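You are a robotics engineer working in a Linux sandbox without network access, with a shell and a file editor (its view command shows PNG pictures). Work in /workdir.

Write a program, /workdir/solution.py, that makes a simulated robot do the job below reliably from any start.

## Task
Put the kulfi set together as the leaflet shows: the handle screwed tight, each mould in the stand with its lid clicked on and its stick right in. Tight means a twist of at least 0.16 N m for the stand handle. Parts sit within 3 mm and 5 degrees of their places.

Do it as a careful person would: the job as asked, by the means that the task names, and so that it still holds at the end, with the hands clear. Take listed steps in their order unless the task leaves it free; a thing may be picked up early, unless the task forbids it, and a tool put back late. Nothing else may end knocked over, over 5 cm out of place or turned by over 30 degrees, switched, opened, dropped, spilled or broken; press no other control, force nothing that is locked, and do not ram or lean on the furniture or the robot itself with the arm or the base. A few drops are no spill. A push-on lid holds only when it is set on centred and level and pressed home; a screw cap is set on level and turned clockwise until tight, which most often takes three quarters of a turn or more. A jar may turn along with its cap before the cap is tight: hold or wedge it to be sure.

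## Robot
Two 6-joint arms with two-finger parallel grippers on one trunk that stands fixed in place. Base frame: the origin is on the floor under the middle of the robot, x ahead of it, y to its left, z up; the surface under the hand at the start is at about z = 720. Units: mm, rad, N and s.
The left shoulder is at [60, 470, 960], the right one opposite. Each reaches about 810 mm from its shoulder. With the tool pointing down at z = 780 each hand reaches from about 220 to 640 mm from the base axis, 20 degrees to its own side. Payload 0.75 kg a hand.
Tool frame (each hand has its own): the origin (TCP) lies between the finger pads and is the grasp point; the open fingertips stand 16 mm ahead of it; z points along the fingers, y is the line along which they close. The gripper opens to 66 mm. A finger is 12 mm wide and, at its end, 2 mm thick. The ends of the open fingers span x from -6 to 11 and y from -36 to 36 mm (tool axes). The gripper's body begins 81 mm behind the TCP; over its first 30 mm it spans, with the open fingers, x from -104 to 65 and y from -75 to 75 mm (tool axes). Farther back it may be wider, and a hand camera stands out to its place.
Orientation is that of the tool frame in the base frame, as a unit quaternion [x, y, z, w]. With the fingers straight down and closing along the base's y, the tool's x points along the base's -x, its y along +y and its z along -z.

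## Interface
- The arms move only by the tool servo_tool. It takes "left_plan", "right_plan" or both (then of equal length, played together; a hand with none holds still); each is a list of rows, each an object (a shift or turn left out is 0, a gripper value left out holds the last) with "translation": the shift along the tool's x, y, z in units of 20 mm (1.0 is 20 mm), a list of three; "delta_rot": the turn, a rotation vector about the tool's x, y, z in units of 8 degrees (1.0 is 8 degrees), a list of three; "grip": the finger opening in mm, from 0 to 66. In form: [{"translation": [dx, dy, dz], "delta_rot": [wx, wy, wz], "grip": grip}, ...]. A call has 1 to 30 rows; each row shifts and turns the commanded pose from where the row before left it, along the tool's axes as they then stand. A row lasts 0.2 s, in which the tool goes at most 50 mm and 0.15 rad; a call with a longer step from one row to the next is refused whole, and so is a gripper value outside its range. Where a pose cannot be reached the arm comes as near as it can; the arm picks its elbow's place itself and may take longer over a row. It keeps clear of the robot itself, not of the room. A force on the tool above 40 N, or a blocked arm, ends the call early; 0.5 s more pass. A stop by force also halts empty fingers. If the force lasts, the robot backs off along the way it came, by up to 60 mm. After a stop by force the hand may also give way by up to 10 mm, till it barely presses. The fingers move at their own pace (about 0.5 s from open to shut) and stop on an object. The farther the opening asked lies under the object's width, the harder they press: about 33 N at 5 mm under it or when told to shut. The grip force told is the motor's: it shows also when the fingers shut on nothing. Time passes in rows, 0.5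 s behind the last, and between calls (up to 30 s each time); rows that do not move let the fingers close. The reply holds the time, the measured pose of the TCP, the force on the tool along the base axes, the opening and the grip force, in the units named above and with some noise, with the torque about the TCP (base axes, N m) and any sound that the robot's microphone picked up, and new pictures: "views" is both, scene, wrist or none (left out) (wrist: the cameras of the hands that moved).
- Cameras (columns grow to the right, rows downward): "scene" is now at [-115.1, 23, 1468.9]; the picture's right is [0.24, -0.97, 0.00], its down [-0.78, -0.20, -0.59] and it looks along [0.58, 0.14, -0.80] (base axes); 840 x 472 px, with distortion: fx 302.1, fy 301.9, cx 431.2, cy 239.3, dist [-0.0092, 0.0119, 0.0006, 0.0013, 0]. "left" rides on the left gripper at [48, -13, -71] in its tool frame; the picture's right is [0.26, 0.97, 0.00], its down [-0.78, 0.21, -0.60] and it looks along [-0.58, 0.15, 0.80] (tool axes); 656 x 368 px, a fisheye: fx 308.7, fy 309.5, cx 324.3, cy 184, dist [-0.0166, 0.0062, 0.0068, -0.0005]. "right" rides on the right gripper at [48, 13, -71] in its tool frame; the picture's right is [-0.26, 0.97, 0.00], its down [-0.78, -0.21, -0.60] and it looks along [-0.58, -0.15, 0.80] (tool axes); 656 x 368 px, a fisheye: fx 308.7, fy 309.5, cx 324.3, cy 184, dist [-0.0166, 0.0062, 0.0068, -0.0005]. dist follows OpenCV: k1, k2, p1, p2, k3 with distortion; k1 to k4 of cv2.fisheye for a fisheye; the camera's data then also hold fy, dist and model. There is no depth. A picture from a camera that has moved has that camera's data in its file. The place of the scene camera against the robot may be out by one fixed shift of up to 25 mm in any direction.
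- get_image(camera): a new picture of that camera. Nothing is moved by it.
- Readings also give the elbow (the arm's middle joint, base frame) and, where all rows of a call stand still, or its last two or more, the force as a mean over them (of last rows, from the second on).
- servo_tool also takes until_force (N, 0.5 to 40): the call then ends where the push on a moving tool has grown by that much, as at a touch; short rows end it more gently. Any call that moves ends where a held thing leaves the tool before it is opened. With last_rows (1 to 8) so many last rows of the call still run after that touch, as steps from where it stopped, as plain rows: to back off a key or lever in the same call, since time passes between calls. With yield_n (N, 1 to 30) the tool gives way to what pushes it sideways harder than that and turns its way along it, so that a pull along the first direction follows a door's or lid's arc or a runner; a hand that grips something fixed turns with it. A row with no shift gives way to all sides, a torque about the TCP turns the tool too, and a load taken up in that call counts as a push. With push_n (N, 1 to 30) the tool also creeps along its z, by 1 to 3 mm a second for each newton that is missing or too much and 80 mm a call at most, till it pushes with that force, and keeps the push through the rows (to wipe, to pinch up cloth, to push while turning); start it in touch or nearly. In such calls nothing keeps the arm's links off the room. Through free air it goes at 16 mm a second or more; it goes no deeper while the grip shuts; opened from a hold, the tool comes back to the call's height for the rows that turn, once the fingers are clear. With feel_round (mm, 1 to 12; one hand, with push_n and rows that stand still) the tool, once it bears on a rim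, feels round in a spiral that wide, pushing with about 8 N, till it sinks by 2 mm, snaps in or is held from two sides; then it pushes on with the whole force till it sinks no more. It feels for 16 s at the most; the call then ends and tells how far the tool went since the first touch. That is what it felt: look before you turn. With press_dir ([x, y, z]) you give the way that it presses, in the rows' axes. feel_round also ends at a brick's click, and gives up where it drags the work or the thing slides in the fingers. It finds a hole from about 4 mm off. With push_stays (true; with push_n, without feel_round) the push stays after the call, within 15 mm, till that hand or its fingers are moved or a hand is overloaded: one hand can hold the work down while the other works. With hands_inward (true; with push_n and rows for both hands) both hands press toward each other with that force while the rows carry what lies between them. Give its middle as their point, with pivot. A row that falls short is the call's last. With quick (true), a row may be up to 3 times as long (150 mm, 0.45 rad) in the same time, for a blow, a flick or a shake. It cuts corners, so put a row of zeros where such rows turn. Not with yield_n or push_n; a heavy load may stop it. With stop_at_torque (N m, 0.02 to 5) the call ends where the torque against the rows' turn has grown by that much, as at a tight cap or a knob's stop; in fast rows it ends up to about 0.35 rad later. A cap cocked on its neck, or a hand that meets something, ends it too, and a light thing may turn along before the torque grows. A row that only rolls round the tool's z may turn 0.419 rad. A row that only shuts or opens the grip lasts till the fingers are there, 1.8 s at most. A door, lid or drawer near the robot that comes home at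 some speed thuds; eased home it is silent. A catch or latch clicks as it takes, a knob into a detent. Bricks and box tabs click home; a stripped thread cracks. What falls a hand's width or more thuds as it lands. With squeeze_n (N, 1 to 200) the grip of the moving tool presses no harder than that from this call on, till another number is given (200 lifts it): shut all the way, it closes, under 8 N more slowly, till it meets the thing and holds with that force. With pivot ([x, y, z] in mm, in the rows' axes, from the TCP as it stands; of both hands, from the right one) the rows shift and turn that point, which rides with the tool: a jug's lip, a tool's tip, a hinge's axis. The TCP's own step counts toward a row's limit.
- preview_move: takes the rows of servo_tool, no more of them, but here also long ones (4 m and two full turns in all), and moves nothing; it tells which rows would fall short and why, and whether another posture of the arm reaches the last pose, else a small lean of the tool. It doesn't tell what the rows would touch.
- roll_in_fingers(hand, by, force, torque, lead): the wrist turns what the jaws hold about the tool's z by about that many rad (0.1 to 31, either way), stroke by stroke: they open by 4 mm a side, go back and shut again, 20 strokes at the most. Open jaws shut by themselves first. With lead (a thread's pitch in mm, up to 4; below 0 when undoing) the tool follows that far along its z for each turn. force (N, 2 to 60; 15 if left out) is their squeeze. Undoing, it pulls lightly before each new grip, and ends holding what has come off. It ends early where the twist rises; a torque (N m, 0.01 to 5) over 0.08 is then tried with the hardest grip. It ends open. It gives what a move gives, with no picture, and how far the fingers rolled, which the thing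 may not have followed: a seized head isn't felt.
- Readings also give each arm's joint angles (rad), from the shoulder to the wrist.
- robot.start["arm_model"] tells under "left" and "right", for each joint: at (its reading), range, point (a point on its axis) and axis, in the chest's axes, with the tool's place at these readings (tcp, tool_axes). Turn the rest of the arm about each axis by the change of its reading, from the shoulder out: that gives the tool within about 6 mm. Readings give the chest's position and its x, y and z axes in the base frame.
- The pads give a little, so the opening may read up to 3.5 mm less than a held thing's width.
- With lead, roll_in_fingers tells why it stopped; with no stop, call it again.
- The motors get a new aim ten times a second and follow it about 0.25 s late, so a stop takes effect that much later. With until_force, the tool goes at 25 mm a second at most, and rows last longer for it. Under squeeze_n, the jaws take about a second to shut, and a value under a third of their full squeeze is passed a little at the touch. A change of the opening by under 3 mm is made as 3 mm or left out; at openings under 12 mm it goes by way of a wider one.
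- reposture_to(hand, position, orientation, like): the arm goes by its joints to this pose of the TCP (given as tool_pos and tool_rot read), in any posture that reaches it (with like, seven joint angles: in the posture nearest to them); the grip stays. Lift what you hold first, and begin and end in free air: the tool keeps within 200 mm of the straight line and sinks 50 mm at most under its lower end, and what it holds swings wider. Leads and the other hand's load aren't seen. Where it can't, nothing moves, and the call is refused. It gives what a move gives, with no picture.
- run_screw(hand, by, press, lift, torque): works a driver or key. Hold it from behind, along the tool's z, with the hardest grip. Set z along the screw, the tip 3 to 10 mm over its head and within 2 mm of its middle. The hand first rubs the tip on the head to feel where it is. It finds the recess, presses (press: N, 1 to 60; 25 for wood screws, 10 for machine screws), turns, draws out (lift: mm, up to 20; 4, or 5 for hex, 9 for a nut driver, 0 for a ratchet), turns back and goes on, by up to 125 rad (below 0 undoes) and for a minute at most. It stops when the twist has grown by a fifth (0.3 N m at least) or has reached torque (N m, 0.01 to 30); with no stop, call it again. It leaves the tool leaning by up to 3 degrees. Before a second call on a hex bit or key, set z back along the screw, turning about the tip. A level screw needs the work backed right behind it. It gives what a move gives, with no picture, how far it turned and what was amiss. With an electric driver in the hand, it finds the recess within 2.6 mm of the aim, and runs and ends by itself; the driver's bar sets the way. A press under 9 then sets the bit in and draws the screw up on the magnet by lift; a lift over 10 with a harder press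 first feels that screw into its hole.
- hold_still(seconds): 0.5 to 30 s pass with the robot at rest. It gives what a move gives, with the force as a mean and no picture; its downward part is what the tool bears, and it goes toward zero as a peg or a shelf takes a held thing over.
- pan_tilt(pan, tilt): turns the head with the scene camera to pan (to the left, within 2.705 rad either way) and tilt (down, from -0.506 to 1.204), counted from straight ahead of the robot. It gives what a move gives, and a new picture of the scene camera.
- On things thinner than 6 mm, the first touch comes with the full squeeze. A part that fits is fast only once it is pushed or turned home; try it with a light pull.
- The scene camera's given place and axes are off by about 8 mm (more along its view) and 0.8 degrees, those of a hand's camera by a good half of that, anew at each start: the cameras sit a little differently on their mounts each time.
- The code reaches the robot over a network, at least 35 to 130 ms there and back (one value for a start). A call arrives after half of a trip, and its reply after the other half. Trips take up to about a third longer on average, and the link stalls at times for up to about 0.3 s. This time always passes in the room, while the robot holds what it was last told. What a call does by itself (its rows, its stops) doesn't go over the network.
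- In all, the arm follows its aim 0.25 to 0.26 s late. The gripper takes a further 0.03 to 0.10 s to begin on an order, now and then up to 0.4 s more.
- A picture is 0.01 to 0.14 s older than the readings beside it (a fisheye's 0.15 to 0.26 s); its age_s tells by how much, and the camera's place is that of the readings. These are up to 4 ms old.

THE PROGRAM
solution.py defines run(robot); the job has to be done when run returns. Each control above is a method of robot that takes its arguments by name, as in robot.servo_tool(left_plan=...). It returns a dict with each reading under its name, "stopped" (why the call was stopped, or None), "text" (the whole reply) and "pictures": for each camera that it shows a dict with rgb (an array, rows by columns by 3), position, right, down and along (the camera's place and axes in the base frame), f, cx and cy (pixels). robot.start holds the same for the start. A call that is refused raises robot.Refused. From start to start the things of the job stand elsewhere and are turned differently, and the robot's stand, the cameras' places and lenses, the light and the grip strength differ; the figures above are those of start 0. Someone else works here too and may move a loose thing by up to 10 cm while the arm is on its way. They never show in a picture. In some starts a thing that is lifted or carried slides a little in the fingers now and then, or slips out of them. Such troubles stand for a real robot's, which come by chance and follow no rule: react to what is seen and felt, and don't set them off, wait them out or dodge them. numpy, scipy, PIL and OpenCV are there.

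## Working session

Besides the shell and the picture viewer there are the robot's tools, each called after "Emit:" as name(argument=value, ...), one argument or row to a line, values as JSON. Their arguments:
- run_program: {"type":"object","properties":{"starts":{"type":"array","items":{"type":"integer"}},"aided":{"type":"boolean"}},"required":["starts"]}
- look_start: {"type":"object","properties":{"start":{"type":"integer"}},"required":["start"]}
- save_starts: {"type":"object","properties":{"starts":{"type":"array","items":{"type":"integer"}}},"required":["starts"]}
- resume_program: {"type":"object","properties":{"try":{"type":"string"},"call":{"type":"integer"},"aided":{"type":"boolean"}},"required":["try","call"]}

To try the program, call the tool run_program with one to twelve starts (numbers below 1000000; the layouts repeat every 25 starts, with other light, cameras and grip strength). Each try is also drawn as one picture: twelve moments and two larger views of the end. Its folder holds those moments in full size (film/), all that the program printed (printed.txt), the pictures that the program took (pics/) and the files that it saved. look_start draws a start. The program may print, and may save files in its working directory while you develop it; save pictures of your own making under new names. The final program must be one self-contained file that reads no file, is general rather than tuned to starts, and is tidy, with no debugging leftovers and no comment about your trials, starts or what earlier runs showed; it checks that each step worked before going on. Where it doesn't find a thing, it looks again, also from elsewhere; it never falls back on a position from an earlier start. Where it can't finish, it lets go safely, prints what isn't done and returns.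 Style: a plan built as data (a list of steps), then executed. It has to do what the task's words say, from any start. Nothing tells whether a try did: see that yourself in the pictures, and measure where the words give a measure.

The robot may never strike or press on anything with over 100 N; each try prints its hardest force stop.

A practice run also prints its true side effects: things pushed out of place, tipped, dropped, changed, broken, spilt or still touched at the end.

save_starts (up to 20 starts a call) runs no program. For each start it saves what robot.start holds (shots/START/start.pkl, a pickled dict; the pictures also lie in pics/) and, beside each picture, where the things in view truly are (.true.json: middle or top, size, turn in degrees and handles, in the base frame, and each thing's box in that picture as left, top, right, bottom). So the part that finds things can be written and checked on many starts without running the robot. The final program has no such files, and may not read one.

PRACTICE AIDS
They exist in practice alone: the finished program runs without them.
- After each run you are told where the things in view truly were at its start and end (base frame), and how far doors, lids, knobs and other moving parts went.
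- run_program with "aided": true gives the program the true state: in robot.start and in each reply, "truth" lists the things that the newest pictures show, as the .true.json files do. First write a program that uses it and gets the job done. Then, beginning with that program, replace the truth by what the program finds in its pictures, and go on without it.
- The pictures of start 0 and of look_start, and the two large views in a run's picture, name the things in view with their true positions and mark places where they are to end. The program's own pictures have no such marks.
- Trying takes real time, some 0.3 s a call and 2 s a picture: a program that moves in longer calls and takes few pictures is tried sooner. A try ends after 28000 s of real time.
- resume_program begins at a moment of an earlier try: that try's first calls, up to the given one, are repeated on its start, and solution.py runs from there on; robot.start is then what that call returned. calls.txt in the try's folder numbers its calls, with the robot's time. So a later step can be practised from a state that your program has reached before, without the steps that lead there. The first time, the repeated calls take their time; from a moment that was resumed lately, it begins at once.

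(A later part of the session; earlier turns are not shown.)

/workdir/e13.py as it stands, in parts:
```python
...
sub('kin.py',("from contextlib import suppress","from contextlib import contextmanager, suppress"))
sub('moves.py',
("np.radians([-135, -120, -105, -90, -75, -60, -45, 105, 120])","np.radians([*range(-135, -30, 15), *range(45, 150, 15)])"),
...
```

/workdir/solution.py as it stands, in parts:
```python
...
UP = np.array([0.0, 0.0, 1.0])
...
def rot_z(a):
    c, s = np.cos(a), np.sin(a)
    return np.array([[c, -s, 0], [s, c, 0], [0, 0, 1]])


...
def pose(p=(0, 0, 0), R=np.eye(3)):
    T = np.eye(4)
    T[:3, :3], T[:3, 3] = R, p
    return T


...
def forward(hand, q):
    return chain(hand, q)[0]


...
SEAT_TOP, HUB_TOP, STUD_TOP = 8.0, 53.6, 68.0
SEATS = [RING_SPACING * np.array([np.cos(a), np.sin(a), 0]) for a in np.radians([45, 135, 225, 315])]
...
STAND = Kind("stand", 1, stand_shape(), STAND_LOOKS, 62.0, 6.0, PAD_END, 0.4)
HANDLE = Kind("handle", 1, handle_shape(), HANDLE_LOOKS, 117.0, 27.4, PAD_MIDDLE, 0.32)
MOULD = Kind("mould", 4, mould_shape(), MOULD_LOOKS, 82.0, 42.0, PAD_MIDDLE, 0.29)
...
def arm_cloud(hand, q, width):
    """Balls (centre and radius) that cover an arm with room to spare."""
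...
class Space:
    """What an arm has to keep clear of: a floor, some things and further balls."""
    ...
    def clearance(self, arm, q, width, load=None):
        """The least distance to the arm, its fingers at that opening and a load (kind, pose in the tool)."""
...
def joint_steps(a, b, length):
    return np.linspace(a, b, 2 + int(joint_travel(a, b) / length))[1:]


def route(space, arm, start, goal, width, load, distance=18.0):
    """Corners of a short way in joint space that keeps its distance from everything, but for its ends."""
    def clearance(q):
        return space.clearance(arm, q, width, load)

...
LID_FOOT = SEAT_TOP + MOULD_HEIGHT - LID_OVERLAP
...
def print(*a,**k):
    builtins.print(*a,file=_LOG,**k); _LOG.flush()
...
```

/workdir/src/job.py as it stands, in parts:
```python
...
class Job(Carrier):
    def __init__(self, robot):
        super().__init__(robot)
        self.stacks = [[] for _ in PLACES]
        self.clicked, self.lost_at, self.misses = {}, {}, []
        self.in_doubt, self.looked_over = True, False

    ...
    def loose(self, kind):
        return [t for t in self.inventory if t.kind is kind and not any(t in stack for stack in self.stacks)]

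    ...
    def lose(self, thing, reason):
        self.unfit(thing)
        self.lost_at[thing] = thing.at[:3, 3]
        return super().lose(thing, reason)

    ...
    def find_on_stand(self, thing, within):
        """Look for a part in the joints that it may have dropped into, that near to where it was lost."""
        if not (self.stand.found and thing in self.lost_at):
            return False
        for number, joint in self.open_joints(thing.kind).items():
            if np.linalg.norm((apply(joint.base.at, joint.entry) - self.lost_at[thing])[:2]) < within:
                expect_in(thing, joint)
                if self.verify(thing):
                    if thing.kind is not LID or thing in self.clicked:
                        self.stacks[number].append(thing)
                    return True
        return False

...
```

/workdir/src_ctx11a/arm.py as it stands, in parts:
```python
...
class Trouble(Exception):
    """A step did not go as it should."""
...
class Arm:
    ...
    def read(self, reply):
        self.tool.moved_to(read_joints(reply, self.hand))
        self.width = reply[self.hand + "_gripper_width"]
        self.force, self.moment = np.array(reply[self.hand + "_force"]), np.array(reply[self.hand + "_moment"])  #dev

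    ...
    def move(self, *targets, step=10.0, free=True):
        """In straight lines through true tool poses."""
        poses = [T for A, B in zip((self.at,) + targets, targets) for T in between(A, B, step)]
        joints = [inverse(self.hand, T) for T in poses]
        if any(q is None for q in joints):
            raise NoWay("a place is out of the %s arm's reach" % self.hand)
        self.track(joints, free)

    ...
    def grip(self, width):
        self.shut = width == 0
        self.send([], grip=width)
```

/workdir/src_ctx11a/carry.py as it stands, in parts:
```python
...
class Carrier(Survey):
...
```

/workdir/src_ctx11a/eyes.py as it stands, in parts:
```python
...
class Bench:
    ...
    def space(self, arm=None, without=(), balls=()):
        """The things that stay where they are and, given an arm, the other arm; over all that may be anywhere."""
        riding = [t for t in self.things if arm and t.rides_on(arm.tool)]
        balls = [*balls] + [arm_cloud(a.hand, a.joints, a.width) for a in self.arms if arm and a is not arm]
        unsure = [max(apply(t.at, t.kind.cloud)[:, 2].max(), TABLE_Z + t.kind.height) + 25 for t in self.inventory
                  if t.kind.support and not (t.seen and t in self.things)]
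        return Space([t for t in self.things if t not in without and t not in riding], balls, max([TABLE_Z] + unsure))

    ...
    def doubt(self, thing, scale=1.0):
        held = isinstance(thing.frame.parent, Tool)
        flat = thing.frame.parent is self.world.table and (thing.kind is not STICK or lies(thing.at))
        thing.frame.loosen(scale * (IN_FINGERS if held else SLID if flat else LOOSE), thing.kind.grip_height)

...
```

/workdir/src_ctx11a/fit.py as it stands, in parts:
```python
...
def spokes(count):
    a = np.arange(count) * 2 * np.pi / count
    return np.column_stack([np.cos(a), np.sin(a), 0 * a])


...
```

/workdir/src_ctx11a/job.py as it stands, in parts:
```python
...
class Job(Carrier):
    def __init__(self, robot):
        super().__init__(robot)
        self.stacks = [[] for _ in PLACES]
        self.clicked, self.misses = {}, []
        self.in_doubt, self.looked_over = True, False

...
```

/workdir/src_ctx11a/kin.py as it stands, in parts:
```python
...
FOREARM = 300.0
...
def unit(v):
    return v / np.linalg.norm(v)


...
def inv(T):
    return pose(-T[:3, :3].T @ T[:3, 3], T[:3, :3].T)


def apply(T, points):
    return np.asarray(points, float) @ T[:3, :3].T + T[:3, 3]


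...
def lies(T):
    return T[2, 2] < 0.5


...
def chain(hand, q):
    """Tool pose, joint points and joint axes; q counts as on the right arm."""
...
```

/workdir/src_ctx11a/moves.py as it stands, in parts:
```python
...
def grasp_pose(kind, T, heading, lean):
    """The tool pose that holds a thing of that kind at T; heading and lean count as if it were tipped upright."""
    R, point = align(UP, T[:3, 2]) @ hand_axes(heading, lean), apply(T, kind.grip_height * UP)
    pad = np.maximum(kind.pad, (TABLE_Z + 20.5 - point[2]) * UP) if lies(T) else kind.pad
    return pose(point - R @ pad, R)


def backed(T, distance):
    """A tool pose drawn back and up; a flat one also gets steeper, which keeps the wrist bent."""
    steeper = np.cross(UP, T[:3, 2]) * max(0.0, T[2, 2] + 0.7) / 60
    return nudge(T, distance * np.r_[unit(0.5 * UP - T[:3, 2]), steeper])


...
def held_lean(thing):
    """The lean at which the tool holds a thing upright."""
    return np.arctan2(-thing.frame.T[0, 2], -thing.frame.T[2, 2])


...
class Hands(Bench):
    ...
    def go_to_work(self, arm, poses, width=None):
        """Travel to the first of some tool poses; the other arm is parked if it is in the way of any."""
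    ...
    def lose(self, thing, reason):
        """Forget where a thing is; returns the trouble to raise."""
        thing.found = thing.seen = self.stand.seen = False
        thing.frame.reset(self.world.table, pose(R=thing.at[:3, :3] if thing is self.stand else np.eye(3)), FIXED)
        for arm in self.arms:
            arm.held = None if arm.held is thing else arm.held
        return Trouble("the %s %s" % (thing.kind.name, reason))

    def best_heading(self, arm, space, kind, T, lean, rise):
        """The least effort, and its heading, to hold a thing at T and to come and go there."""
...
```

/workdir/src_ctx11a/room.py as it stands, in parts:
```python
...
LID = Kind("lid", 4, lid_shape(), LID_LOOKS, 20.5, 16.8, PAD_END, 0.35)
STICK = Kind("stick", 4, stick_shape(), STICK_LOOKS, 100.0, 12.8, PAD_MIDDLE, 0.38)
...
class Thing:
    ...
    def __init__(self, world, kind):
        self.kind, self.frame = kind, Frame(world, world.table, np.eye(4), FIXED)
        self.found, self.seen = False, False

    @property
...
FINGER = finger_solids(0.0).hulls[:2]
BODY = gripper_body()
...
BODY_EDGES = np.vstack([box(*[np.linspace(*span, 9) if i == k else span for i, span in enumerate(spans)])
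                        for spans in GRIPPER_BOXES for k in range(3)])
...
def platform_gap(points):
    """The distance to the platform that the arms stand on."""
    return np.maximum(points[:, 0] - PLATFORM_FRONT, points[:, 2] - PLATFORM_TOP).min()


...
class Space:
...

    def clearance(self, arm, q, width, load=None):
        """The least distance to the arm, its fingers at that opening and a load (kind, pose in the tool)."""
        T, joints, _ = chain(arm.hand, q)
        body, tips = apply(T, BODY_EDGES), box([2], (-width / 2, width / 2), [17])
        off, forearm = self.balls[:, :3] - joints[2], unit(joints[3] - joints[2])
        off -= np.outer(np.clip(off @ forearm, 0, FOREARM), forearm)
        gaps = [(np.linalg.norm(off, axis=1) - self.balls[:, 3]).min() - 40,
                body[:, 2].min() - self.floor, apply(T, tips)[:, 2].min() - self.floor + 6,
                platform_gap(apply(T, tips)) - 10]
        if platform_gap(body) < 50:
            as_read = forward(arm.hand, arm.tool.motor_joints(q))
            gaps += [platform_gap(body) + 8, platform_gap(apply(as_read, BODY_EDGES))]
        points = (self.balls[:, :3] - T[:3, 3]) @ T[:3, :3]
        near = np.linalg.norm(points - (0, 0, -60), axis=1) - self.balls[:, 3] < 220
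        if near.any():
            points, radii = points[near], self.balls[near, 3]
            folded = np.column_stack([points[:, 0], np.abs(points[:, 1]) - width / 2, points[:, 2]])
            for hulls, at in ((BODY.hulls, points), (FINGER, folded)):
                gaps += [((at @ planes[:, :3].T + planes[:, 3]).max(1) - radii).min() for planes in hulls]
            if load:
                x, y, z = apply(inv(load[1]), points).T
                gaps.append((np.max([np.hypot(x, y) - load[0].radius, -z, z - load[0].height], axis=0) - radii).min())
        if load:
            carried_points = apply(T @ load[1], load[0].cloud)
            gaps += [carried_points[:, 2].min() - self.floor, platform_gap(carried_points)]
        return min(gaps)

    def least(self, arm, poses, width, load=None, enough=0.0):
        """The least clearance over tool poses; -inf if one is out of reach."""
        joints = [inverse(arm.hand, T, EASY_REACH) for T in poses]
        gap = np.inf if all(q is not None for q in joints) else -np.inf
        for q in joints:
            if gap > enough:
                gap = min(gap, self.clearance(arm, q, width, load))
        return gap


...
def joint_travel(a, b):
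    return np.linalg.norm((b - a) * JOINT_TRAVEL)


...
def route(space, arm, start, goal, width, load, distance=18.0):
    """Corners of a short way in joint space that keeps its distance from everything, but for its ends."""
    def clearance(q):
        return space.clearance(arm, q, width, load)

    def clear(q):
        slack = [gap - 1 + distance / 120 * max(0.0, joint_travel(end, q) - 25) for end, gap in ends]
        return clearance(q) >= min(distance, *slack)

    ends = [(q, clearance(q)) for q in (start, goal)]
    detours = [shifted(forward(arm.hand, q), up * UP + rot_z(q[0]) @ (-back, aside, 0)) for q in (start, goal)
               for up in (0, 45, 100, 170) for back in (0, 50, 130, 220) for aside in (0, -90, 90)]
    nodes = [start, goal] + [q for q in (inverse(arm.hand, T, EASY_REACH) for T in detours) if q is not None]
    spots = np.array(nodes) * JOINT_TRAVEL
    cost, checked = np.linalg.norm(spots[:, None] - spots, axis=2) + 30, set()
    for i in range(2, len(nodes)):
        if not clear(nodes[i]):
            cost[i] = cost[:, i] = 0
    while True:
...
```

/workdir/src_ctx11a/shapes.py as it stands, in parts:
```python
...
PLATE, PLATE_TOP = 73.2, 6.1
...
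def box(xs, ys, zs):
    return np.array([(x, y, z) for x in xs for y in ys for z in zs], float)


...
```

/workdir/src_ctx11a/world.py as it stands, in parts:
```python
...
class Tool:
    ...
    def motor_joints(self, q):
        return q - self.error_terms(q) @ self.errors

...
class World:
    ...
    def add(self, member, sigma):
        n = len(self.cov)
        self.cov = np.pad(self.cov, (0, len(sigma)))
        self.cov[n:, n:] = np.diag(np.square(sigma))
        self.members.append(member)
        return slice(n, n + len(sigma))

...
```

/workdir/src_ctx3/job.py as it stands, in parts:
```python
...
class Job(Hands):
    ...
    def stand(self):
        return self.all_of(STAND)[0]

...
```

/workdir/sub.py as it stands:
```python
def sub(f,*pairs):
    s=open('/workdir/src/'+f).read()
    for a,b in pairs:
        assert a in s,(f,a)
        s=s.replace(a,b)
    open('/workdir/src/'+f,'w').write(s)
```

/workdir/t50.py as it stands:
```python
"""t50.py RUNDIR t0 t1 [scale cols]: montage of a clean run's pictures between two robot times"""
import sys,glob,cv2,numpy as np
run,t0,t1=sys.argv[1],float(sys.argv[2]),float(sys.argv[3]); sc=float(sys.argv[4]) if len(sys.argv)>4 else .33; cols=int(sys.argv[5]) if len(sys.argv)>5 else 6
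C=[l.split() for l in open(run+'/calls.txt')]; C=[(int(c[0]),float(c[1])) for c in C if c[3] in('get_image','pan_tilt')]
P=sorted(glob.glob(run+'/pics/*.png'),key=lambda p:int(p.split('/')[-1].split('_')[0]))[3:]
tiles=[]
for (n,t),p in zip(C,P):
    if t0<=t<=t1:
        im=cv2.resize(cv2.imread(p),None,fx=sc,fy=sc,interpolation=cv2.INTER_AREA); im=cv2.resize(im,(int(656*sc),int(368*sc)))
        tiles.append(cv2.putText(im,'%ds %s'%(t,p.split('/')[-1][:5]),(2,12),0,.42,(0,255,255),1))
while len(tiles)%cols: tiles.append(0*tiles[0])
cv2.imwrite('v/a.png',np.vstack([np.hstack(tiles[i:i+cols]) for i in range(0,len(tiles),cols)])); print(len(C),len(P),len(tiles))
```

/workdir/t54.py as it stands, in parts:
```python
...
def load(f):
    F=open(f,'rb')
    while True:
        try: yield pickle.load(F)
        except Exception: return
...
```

View /workdir/runs/049_start42/film.png

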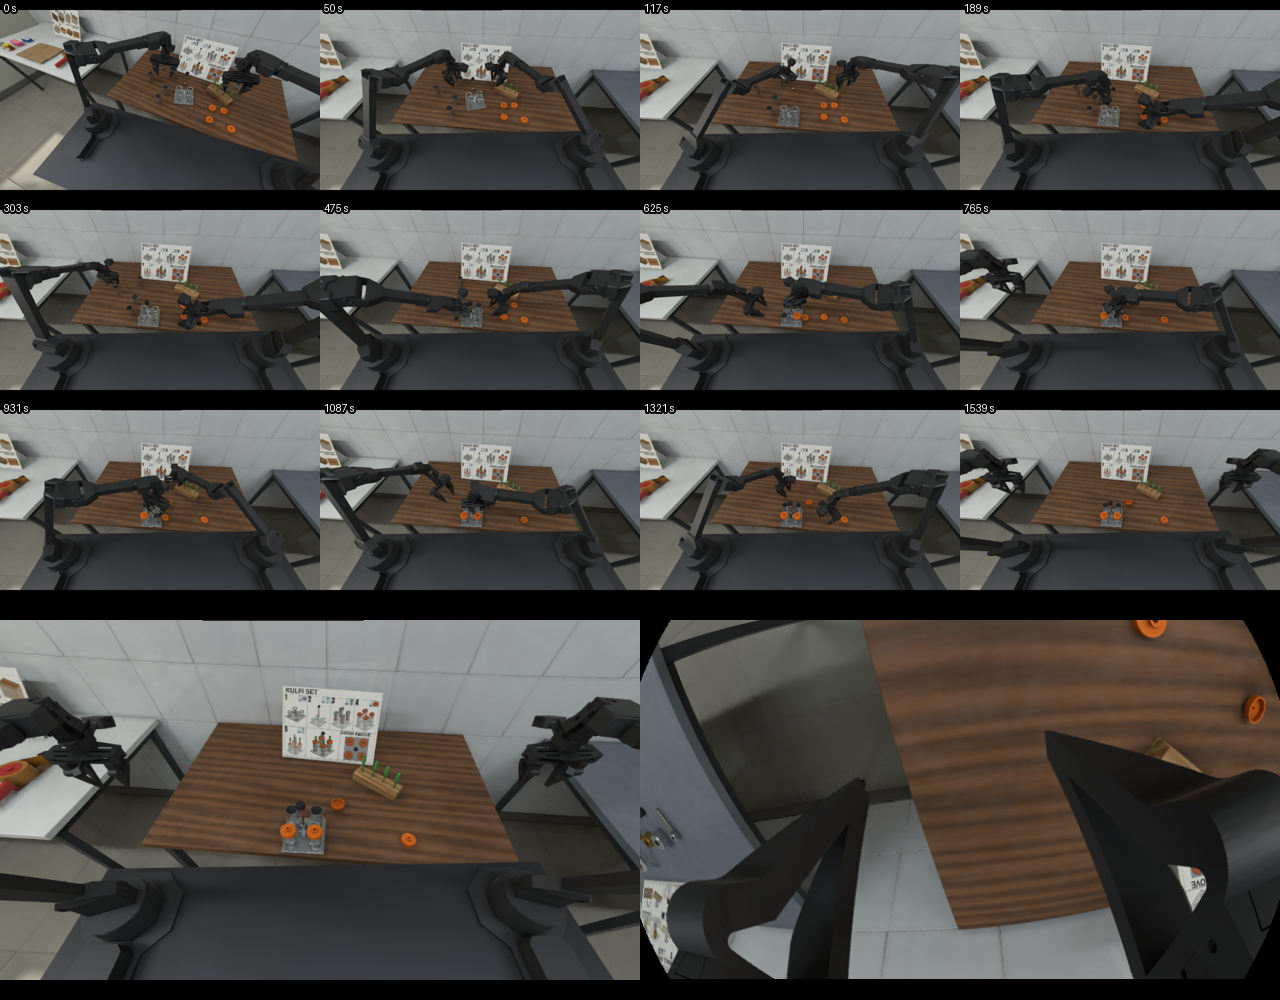

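```bash
cd /workdir && awk '/PROVOKED \[366/{f=1} f{print} /FITTED lid/{if(f) exit}' runs/049_start37/log.txt | grep -v -E "miss|CHECKPOINT|press" | cut -c1-175 | head -60
```

```text
TROUBLE PROVOKED [366. 137. 843.] 17 21
  EXTRA 306 {'heard': 'thud'}
TROUBLE 307 t 512.9 click lid 1 on: dropped
the lid has slipped out of the fingers
  spot lid 3 ('TRUE', [354.0, 144.0, 737.0], -73.0, 14, [718.0, 756.0], 'est', [358.0, 146.0, 732.7], 0.2)
  look 317 left stand n344 s0.66-0.04 x11 | lid!!,n81,s0.40-0.10,x9
  look 319 left stand n274 s0.67-0.04 x1; lid!! n139 s0.29-0.09 x4; lid!! n137 s0.32-0.09 x7; lid!! n137 s0.32-0.11 x2 | 
  look 321 left stand n196 s0.70-0.05 x17; lid!! n136 s0.22-0.09 x1; lid!! n136 s0.23-0.09 x1; lid!! n133 s0.23-0.11 x1 | 
  spot lid 0 ('TRUE', [354.0, 144.0, 737.0], -73.0, 14, [718.0, 756.0], 'est', [356.0, 144.0, 732.8], 0.2)
  look 357 left stand!! n373 s0.12-0.03 x2; lid!! n143 s0.07-0.07 x1; lid!! n142 s0.08-0.10 x2; lid!! n103 s0.25-0.13 x14 | handle!!,n106,s0.19-0.07,x8 mould!!,n52,s0.08-0.09,
  look 360 left stand!! n306 s0.21-0.04 x3; lid!! n142 s0.05-0.07 x2; lid!! n117 s0.11-0.10 x4; lid!! n102 s0.20-0.13 x22 | handle!!,n132,s0.18-0.06,x2 mould!!,n53,s0.07-0.10,
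  look 362 left stand!! n335 s0.16-0.04 x1; lid!! n141 s0.04-0.07 x1; lid!! n99 s0.11-0.12 x13; lid!! n72 s0.15-0.16 x14 | handle!!,n97,s0.14-0.07,x4 mould!!,n76,s0.06-0.09,x0
  look 364 left stand!! n330 s0.19-0.04 x3; lid!! n142 s0.08-0.07 x5; lid!! n134 s0.12-0.10 x10; lid!! n96 s0.19-0.14 x13 | handle!!,n133,s0.16-0.06,x7 mould!!,n87,s0.18-0.07,
  look 366 left stand!! n391 s0.13-0.03 x2; lid!! n142 s0.10-0.07 x2; lid!! n141 s0.10-0.10 x1; lid!! n142 s0.13-0.11 x6 | handle!!,n129,s0.12-0.06,x9 mould!!,n39,s0.18-0.11,x
  look 368 left stand!! n422 s0.14-0.03 x1; lid!! n141 s0.08-0.07 x2; lid!! n140 s0.11-0.10 x2; lid!! n143 s0.17-0.11 x7 | handle!!,n111,s0.12-0.07,x1 mould!!,n99,s0.11-0.07,x
  look 370 left stand!! n363 s0.13-0.04 x4; lid!! n143 s0.12-0.07 x8; lid!! n143 s0.16-0.10 x3; lid!! n66 s0.32-0.17 x14 | handle!!,n112,s0.19-0.07,x1 mould!!,n93,s0.07-0.07,x
  look 372 left stand!! n424 s0.15-0.03 x1; lid!! n141 s0.10-0.07 x6; lid!! n108 s0.16-0.11 x16; lid!! n59 s0.21-0.18 x13 | handle!!,n97,s0.17-0.07,x4 mould!!,n113,s0.05-0.07,
TROUBLE 372 t 664.6 find all the parts: a lid cannot be found
  spot lid 3 ('TRUE', [332.0, 143.0, 736.0], -80.0, 11, [718.0, 753.0], 'est', [338.0, 142.0, 732.7], 0.2)
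  look 378 left stand!! n254 s0.20-0.04 x15; lid!! n143 s0.30-0.09 x2; lid!! n143 s0.30-0.09 x1; lid!! n143 s0.30-0.10 x1 | handle!!,n38,s0.33-0.09,x6 mould!!,n121,s0.12-0.06,
  look 380 left stand!! n388 s0.15-0.03 x0; lid n142 s0.51-0.09 x2 | handle!!,n77,s0.23-0.08,x6 mould!!,n103,s0.07-0.07,x6 mould!!,n119,s0.10-0.06,x2 mould!!,n108,s0.12-0.06,x
CHOOSE lid right lean 24 pick 0.0 all 0.4
  look 384 right lid n129 s0.84-0.07 x10 | 
  look 386 right lid n138 s0.80-0.06 x5 | 
  look 388 right lid n123 s0.69-0.06 x7 | 
  look 393 right lid n101 s0.66-0.10 x1 | 
TROUBLE PROVOKED [515. -82. 827.] 4 13
  EXTRA 396 {'heard': 'thud'}
TROUBLE 397 t 711.2 click lid 1 on: dropped
the lid has slipped out of the fingers
  spot lid 1 ('TRUE', [516.0, -103.0, 731.0], -69.0, 0, [720.0, 742.0], 'est', [522.0, -106.0, 733.3], 0.2)
  look 406 left stand!! n380 s0.14-0.03 x1; stand!! n352 s0.25-0.06 x10; stand!! n272 s0.47-0.09 x6 | handle!!,n120,s0.30-0.06,x33 mould!!,n115,s0.19-0.06,x19 mould!!,n104,s0.
  look 409 left stand!! n402 s0.16-0.03 x1; stand!! n476 s0.21-0.06 x8; stand!! n520 s0.38-0.06 x5 | handle!!,n129,s0.15-0.07,x5 mould!!,n86,s0.06-0.08,x2 mould!!,n96,s0.06-0.
  spot stand 0 ('TRUE', [406.0, 93.0, 754.0], -122.0, 0, [720.0, 788.0], 'est', [409.9, 93.0, 756.1], 0.2)
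  look 412 left stand n358 s0.57-0.06 x1 | mould!!,n121,s0.15-0.04,x18 mould!!,n122,s0.18-0.00,x18 mould!!,n104,s0.22-0.00,x12 lid!!,n91,s0.24-0.06,x6
  look 415 right lid n141 s0.85-0.09 x2 | 
CHOOSE lid right lean 24 pick 0.0 all 0.7
  look 419 right lid n125 s0.85-0.07 x2 | 
  look 421 right lid n140 s0.82-0.06 x3 | 
  look 423 right lid n123 s0.71-0.06 x5 | 
  look 429 right lid n102 s0.68-0.10 x1 | 
  look 431 right stand n135 s0.74-0.07 x6; lid n102 s0.66-0.07 x0 | mould!!,n43,s0.13-0.10,x2
  look 433 left stand n344 s0.63-0.04 x7; lid n98 s0.61-0.05 x6 | mould!!,n116,s0.12-0.00,x2 mould!!,n93,s0.15-0.00,x1 mould!!,n92,s0.12-0.00,x31
  look 436 right stand n141 s0.72-0.05 x3; lid n101 s0.67-0.07 x0 | mould!!,n32,s0.07-0.10,x9
  look 437 left stand n324 s0.65-0.00 x4; lid n96 s0.67-0.00 x1 | mould!!,n117,s0.13-0.00,x2 mould!!,n93,s0.15-0.00,x1 mould!!,n26,s0.45-0.00,x37
    lower -1.5 [0.24 0.65 0.97] [-4.7 -5.2  2.8]
    lower -4 [ 1.47  2.65 -1.15] [8.4 9.8 5.3]
    lower -8 [ 1.98  1.92 -3.52] [6.6 7.6 8.5]
    lower -10.7 [ 2.77  2.24 -3.55] [-11.7 -14.8   6. ]
TROUBLE 443 t 795.7 click lid 1 on: the lid does not go in
  look 444 right stand n131 s0.73-0.06 x2; lid!! n99 s0.32-0.07 x15; lid n100 s0.65-0.13 x3 | mould!!,n40,s0.22-0.12,x2
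  EXTRA 446 {'stopped in row 9 (right hand)': 'the held thing left the tool; the commanded pose is now the measured one'}
TROUBLE 447 t 799.8 click lid 1 on: stopped in row 9 (right hand): the held thing left the tool; the commanded pose is now the measured one
the lid has slipped out of the fingers
  look 451 left stand n406 s0.66-0.03 x8; lid!! n137 s0.16-0.06 x6; lid!! n134 s0.17-0.09 x3; lid!! n132 s0.30-0.11 x17 | mould!!,n117,s0.13-0.00,x10 mould!!,n78,s0.22-0.00,x2
  look 454 left stand n267 s0.60-0.04 x5; lid!! n101 s0.17-0.08 x11; lid!! n108 s0.26-0.10 x14; lid!! n114 s0.28-0.12 x3 | mould!!,n107,s0.09-0.05,x1 mould!!,n116,s0.14-0.00,x
  spot lid 0 ('TRUE', [311.0, -74.0, 731.0], -84.0, 0, [720.0, 742.0], 'est', [316.0, -78.0, 733.1], 0.2)
  look 461 right stand n281 s0.73-0.04 x4; lid n143 s0.83-0.09 x1 | lid!!,n106,s0.28-0.00,x3
CHOOSE lid left lean 24 pick 0.0 all 0.8
  look 466 left lid n126 s0.82-0.07 x5 | 
```

```bash
cd /workdir && awk '$1>=319 && $1<=358' runs/049_start37/calls.txt | tr '\n' ';' | cut -c1-900; python3 t50.py runs/049_start37 540 635 0.36 6
```

```text
319 540.2 s get_image;320 547.3 s servo_tool;321 547.4 s get_image;322 554.7 s servo_tool;323 557.3 s servo_tool;324 557.3 s get_image;325 564.4 s servo_tool;326 564.5 s get_image;327 570.0 s servo_tool;328 570.1 s get_image;329 575.6 s servo_tool;330 575.7 s get_image;331 580.5 s servo_tool;332 580.6 s get_image;333 584.5 s servo_tool;334 584.5 s get_image;335 591.9 s servo_tool;336 592.7 s servo_tool;337 592.8 s get_image;338 597.4 s servo_tool;339 597.5 s get_image;340 601.7 s servo_tool;341 601.8 s get_image;342 604.9 s servo_tool;343 605.0 s get_image;344 609.9 s servo_tool;345 610.0 s get_image;346 614.3 s servo_tool;347 614.3 s get_image;348 618.3 s servo_tool;349 618.4 s get_image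;350 622.3 s servo_tool;351 622.4 s get_image;352 626.3 s servo_tool;353 626.4 s get_image;354 630.6 s servo_tool;355 630.7 s get_image;356 633.9 s servo_tool;357 634.0 s get_image;358 641.5 s servo_tool
297 297 24
```

View /workdir/v/a.png

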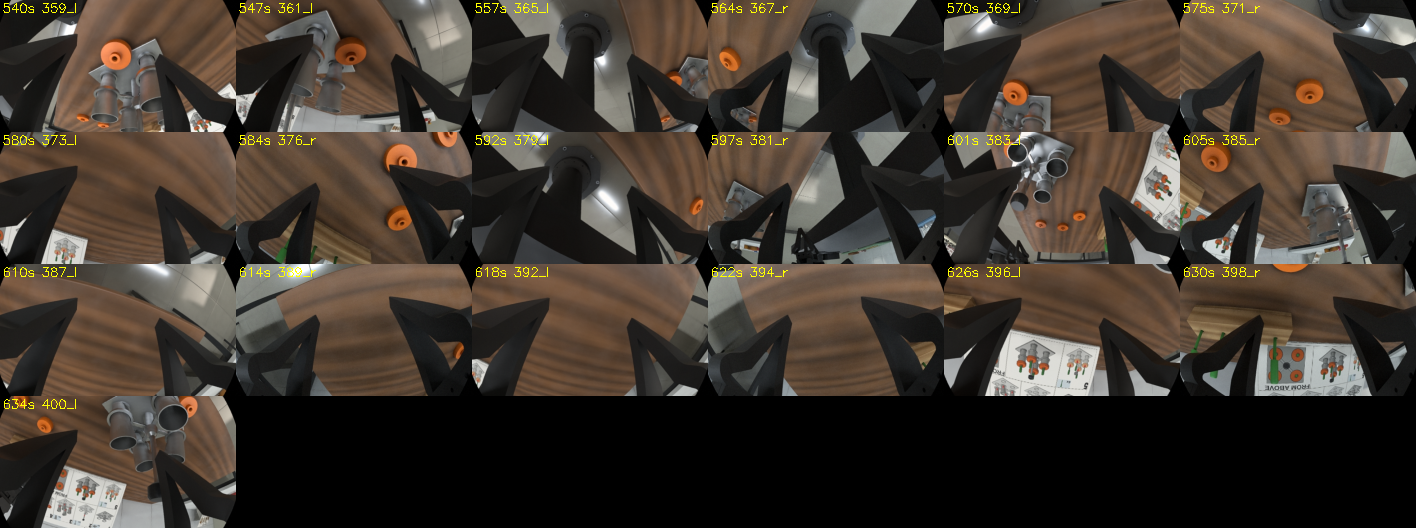

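```bash
cd /workdir && cat > t58.py <<'E'
import pickle,sys,numpy as np
from solution import *
import builtins; print=builtins.print
f=open(sys.argv[1]+'/fits.pkl','rb'); a,b=int(sys.argv[2]),int(sys.argv[3])
while True:
    try: d=pickle.load(f)
    except Exception: break
    if a<=d['n']<=b:
        if 'truth' in d:
            s=[(t['centre'],t['yaw']) for t in d['truth'] or [] if t['name']=='kulfi stand']
            if s: print(d['n'],'stand',s)
        elif 'q0' in d:
            T=forward(d['hand'],d['q']); print(d['n'],d['hand'],T[:3,3].round(),T[:3,2].round(2),'F',d['F'][:3].round())
E
cp runs/049_start37/fits.pkl /tmp/f37.pkl; python3 t58.py runs/049_start37 316 360
```

```text
316 left [514. 269. 858.] [-0.35 -0.42 -0.84] F [-5.  2.  2.]
317 stand [([425.0, 101.0, 754.0], -118.0)]
318 left [333. 203. 824.] [ 0.03 -0.06 -1.  ] F [ 6. -5. -3.]
319 stand [([425.0, 101.0, 754.0], -118.0)]
320 left [301.  98. 810.] [ 0.33  0.2  -0.92] F [-3.  7.  3.]
321 stand [([425.0, 101.0, 754.0], -118.0)]
323 left [238. 334. 809.] [-0.07 -0.04 -1.  ] F [ 6. -2. -4.]
324 stand [([425.0, 101.0, 754.0], -118.0)]
325 right [ 236. -329.  798.] [-0.08  0.04 -1.  ] F [-0. -2.  2.]
326 stand [([425.0, 101.0, 754.0], -118.0)]
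327 left [298. 269. 821.] [-0.1   0.14 -0.98] F [-4.  5.  2.]
328 stand [([425.0, 101.0, 754.0], -118.0)]
329 right [ 300. -263.  808.] [-0.11 -0.14 -0.98] F [-5. -7.  1.]
330 stand [([425.0, 101.0, 754.0], -118.0)]
331 left [504. 238. 811.] [ 0.1   0.05 -0.99] F [-10.   6.   1.]
332 stand [([425.0, 101.0, 754.0], -118.0)]
333 right [ 536. -268.  810.] [-0.07 -0.17 -0.98] F [-14.  -6.   1.]
334 stand [([425.0, 101.0, 754.0], -118.0)]
336 left [233.  79. 821.] [ 0.16  0.1  -0.98] F [ 1. -1.  4.]
337 stand [([425.0, 101.0, 754.0], -118.0)]
338 right [ 288. -182.  852.] [-0.22  0.22 -0.95] F [ 7.  6. -2.]
339 stand [([425.0, 101.0, 754.0], -118.0)]
340 left [500. 169. 956.] [-0.02 -0.04 -1.  ] F [-12.   8.  -2.]
341 stand [([425.0, 101.0, 754.0], -118.0)]
342 right [437. -98. 811.] [ 0.07  0.31 -0.95] F [-9. -8.  2.]
343 stand [([425.0, 101.0, 754.0], -118.0)]
344 left [294. 472. 821.] [-0.17  0.03 -0.98] F [ 6. -1. -4.]
345 stand [([425.0, 101.0, 754.0], -118.0)]
346 right [ 301. -471.  810.] [-0.16 -0.04 -0.99] F [ 7.  0. -4.]
347 stand [([425.0, 101.0, 754.0], -118.0)]
348 left [524. 474. 821.] [-0.17  0.04 -0.98] F [-10.  -1.   1.]
349 stand [([425.0, 101.0, 754.0], -118.0)]
350 right [ 530. -466.  810.] [-0.16 -0.04 -0.99] F [-11.  -1.   2.]
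351 stand [([425.0, 101.0, 754.0], -118.0)]
352 left [565.  84. 827.] [ 0.37  0.03 -0.93] F [-13.  12.   1.]
353 stand [([425.0, 101.0, 754.0], -118.0)]
354 right [ 577. -133.  811.] [ 0.31  0.15 -0.94] F [-14.  -9.   1.]
355 stand [([425.0, 101.0, 754.0], -118.0)]
356 left [373.  18. 897.] [ 0.38  0.1  -0.92] F [  6. -14.  -2.]
357 stand [([406.0, 93.0, 754.0], -122.0)]
359 left [462. 161. 924.] [-0.11 -0.28 -0.95] F [-2.  0.  2.]
360 stand [([406.0, 93.0, 754.0], -122.0)]
```

```bash
cd /workdir; cat > t59.py <<'E'
import pickle,sys,numpy as np,types
from solution import *
import builtins; print=builtins.print
f=open('/tmp/f37.pkl','rb'); Q={}
while True:
    try: d=pickle.load(f)
    except Exception: break
    if 'q0' in d: Q[d['n']]=d['q']
S=pose((425,101,720),rot_z(np.radians(-118)))
th=lambda k,T: types.SimpleNamespace(kind=k,at=T)
things=[th(STAND,S),th(HANDLE,S@pose(HUB_TOP*UP))]+[th(MOULD,S@pose(s+SEAT_TOP*UP)) for s in SEATS]
arm=types.SimpleNamespace(hand='left')
for floor in (720,720+22+25,720+LID_FOOT+22+25):
    sp=Space(things,[arm_cloud('right',Q[354],66)],floor); real=Space(things)
    c=route(sp,arm,Q[352],Q[356],66,None)
    print('floor %.0f start gap %.0f corners %d least real gap %.0f'%(floor,sp.clearance(arm,Q[352],66),len(c),min(real.clearance(arm,q,66) for a,b in zip(c,c[1:]) for q in joint_steps(a,b,6))))
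E
python3 t59.py
```

```text
floor 720 start gap 22 corners 4 least real gap 24
floor 767 start gap 22 corners 4 least real gap 24
floor 854 start gap -38 corners 2 least real gap -5
```

```bash
cd /workdir && cat > e17.py <<'E'
import re
from sub import sub
s=open('src/room.py').read()
a=s.index('    def clearance(self, arm, q, width, load=None):'); b=s.index('    def least(self')
s=s[:a]+'''    def gaps(self, arm, q, width, load=None):
        """How far the floor, the platform, the things and the further balls are from an arm.

        Its fingers are at that opening, and a load is a kind with its pose in the tool.
        """
        T, joints, _ = chain(arm.hand, q)
        body, tips = apply(T, BODY_EDGES), apply(T, box([2], (-width / 2, width / 2), [17]))
        heights, to_platform = [body[:, 2].min(), tips[:, 2].min() + 6], [platform_gap(tips) - 10]
        if platform_gap(body) < 50:
            as_read = forward(arm.hand, arm.tool.motor_joints(q))
            to_platform += [platform_gap(body) + 8, platform_gap(apply(as_read, BODY_EDGES))]
        centres, radii = self.balls[:, :3], self.balls[:, 3]
        off, forearm = centres - joints[2], unit(joints[3] - joints[2])
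        to_balls = np.linalg.norm(off - np.outer(np.clip(off @ forearm, 0, FOREARM), forearm), axis=1) - 40
        points = (centres - T[:3, 3]) @ T[:3, :3]
        near = np.linalg.norm(points - (0, 0, -60), axis=1) - radii < 220
        points = points[near]
        folded = np.column_stack([points[:, 0], np.abs(points[:, 1]) - width / 2, points[:, 2]])
        to_near = [(at @ planes[:, :3].T + planes[:, 3]).max(1)
                   for hulls, at in ((BODY.hulls, points), (FINGER, folded)) for planes in hulls]
        if load:
            kind, carried_points = load[0], apply(T @ load[1], load[0].cloud)
            x, y, z = apply(inv(load[1]), points).T
            to_near.append(np.max([np.hypot(x, y) - kind.radius, -z, z - kind.height], axis=0))
            heights.append(carried_points[:, 2].min())
            to_platform.append(platform_gap(carried_points))
        to_balls[near] = np.min([to_balls[near], *to_near], axis=0)
        to_balls -= radii
        return np.array([min(heights) - self.floor, min(to_platform), to_balls[radii == 0].min(),
                         to_balls[radii > 0].min(initial=np.inf)])

    def clearance(self, arm, q, width, load=None):
        return self.gaps(arm, q, width, load).min()

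'''+s[b:]
open('src/room.py','w').write(s)
sub('room.py',('''    """Corners of a short way in joint space that keeps its distance from everything, but for its ends."""
    def clearance(q):
        return space.clearance(arm, q, width, load)

    def clear(q):
        slack = [gap - 1 + distance / 120 * max(0.0, joint_travel(end, q) - 25) for end, gap in ends]
        return clearance(q) >= min(distance, *slack)

    ends = [(q, clearance(q)) for q in (start, goal)]
''','''    """Corners of a short way in joint space that keeps its distance, but from what is nearer at its ends."""
    def clear(q):
        slack = [gaps - 1 + distance / 120 * max(0.0, joint_travel(end, q) - 25) for end, gaps in ends]
        return (space.gaps(arm, q, width, load) >= np.min(slack, axis=0, initial=distance)).all()

    ends = [(q, space.gaps(arm, q, width, load)) for q in (start, goal)]
'''))
E
python3 e17.py; ./mk.sh dev; python3 t59.py
(timeout 3000 python3 dry.py 0 1 2 3 4 5 6 7 8 9 10 11 12 > /tmp/dryA.txt 2>&1 &) ; timeout 570 python3 dry.py 13 14 15 16 17 18 19 20 > /tmp/dryB.txt 2>&1; cat /tmp/dryA.txt /tmp/dryB.txt | tr '|' '\n' | grep -E "==|FAIL|TROUBLE|Not done" | cut -c1-150
```

```text
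floor 720 start gap 22 corners 4 least real gap 24
floor 767 start gap 22 corners 4 least real gap 24
floor 854 start gap -38 corners 4 least real gap 24
== 13 cpu 44 robot 890 pics 219
== 14 cpu 41 robot 812 pics 212
== 15 cpu 53 robot 919 pics 224
== 16 cpu 48 robot 927 pics 221
== 17 cpu 39 robot 866 pics 217
== 18 cpu 35 robot 891 pics 233
== 19 cpu 40 robot 831 pics 223
== 20 cpu 40 robot 859 pics 219
```

```bash
cd /workdir && timeout 400 python3 dry.py 21 22 23 24 > /tmp/dryC.txt 2>&1; while pgrep -f "dry.py 0" >/dev/null; do sleep 5; [ $SECONDS -gt 520 ] && break; done; cat /tmp/dryA.txt /tmp/dryC.txt | tr '|' '\n' | grep -E "==|FAIL|TROUBLE|Not done" | cut -c1-150
```

```text
== 0 cpu 40 robot 801 pics 189
== 1 cpu 40 robot 883 pics 227
== 2 cpu 41 robot 884 pics 224
== 3 cpu 37 robot 875 pics 226
== 4 cpu 42 robot 902 pics 226
== 5 cpu 40 robot 904 pics 223
== 6 cpu 46 robot 860 pics 214
== 7 cpu 38 robot 851 pics 218
== 8 cpu 36 robot 827 pics 206
== 9 cpu 38 robot 829 pics 212
== 10 cpu 34 robot 878 pics 217
== 11 cpu 40 robot 838 pics 211
== 12 cpu 36 robot 854 pics 219
== 21 cpu 35 robot 870 pics 220
== 22 cpu 34 robot 845 pics 220
== 23 cpu 39 robot 848 pics 217
== 24 cpu 36 robot 891 pics 223
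```

```bash
cd /workdir && cat > e18.py <<'E'
from sub import sub
sub('job.py',
("self.clicked, self.lost_at, self.misses = {}, {}, []","self.clicked, self.misses = {}, []"),
("        self.lost_at[thing] = thing.at[:3, 3]\n","        self.shaken = True\n"),
("        if not (self.stand.found and thing in self.lost_at):\n","        if not self.stand.found or thing.lost_at is None:\n"),
("self.lost_at[thing])[:2])","thing.lost_at)[:2])"))
sub('room.py',("        self.found, self.seen = False, False\n","        self.found, self.seen, self.lost_at = False, False, None\n"))
sub('moves.py',("""        thing.found = thing.seen = self.stand.seen = False
""","""        thing.found = thing.seen = self.stand.seen = False
        thing.lost_at = thing.at[:3, 3]
"""))
sub('eyes.py',("""        flat = thing.frame.parent is self.world.table and (thing.kind is not STICK or lies(thing.at))
""","""        may_lean = {STICK: not lies(thing.at), LID: thing.lost_at is not None and scale > 5}.get(thing.kind)
        flat = thing.frame.parent is self.world.table and not may_lean
"""))
E
python3 e18.py
cat > src/exp22.py <<'E'
_take=Carrier.take; _DONE=set()
def take(J,way):
    _take(J,way); t=way.thing; arm=way.arm
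    if t.kind is LID and t not in _DONE and len(J.loose(LID))==1:
        _DONE.add(t); spots=apply(J.stand.at,(PLATE+9)*spokes(4)+14*UP); sp=J.space(without=[t]); best=[]
        for p in spots:
            for lean in (held_lean(t),held_lean(t)+.2,held_lean(t)+.35):
                c,h=J.best_heading(arm,sp,LID,pose(p),lean,5); best.append((c+3*lean,p,h,lean))
        c,p,h,lean=min(best,key=first)
        if np.isfinite(c):
            T=grasp_pose(LID,pose(p),h,lean); J.go_to_work(arm,[backed(T,30),T]); arm.move(T)
            print('TROUBLE PROVOKED',t.at[:3,3].round()); arm.grip(arm.width+14); arm.move(backed(arm.at,40)); arm.grip(0)
            raise Trouble('dropped')
Carrier.take=take
_plan=make_plan
def make_plan(job): return _plan(job)[:11]
E
./clean.sh; ./mk.sh dev && timeout 500 python3 dry.py 7 | cut -c1-100; ./mk.sh dev exp22; python3 -c "import solution"
```

```text
/dev/vda        252G   28G   54G  35% /
== 7 cpu 34 robot 851 pics 218
STAND [457. -30.] [-77.78  77.78  -0.26] 15.0 [] | STAND way 24 reach [511, 525] | handle L 35 1.1 a
```

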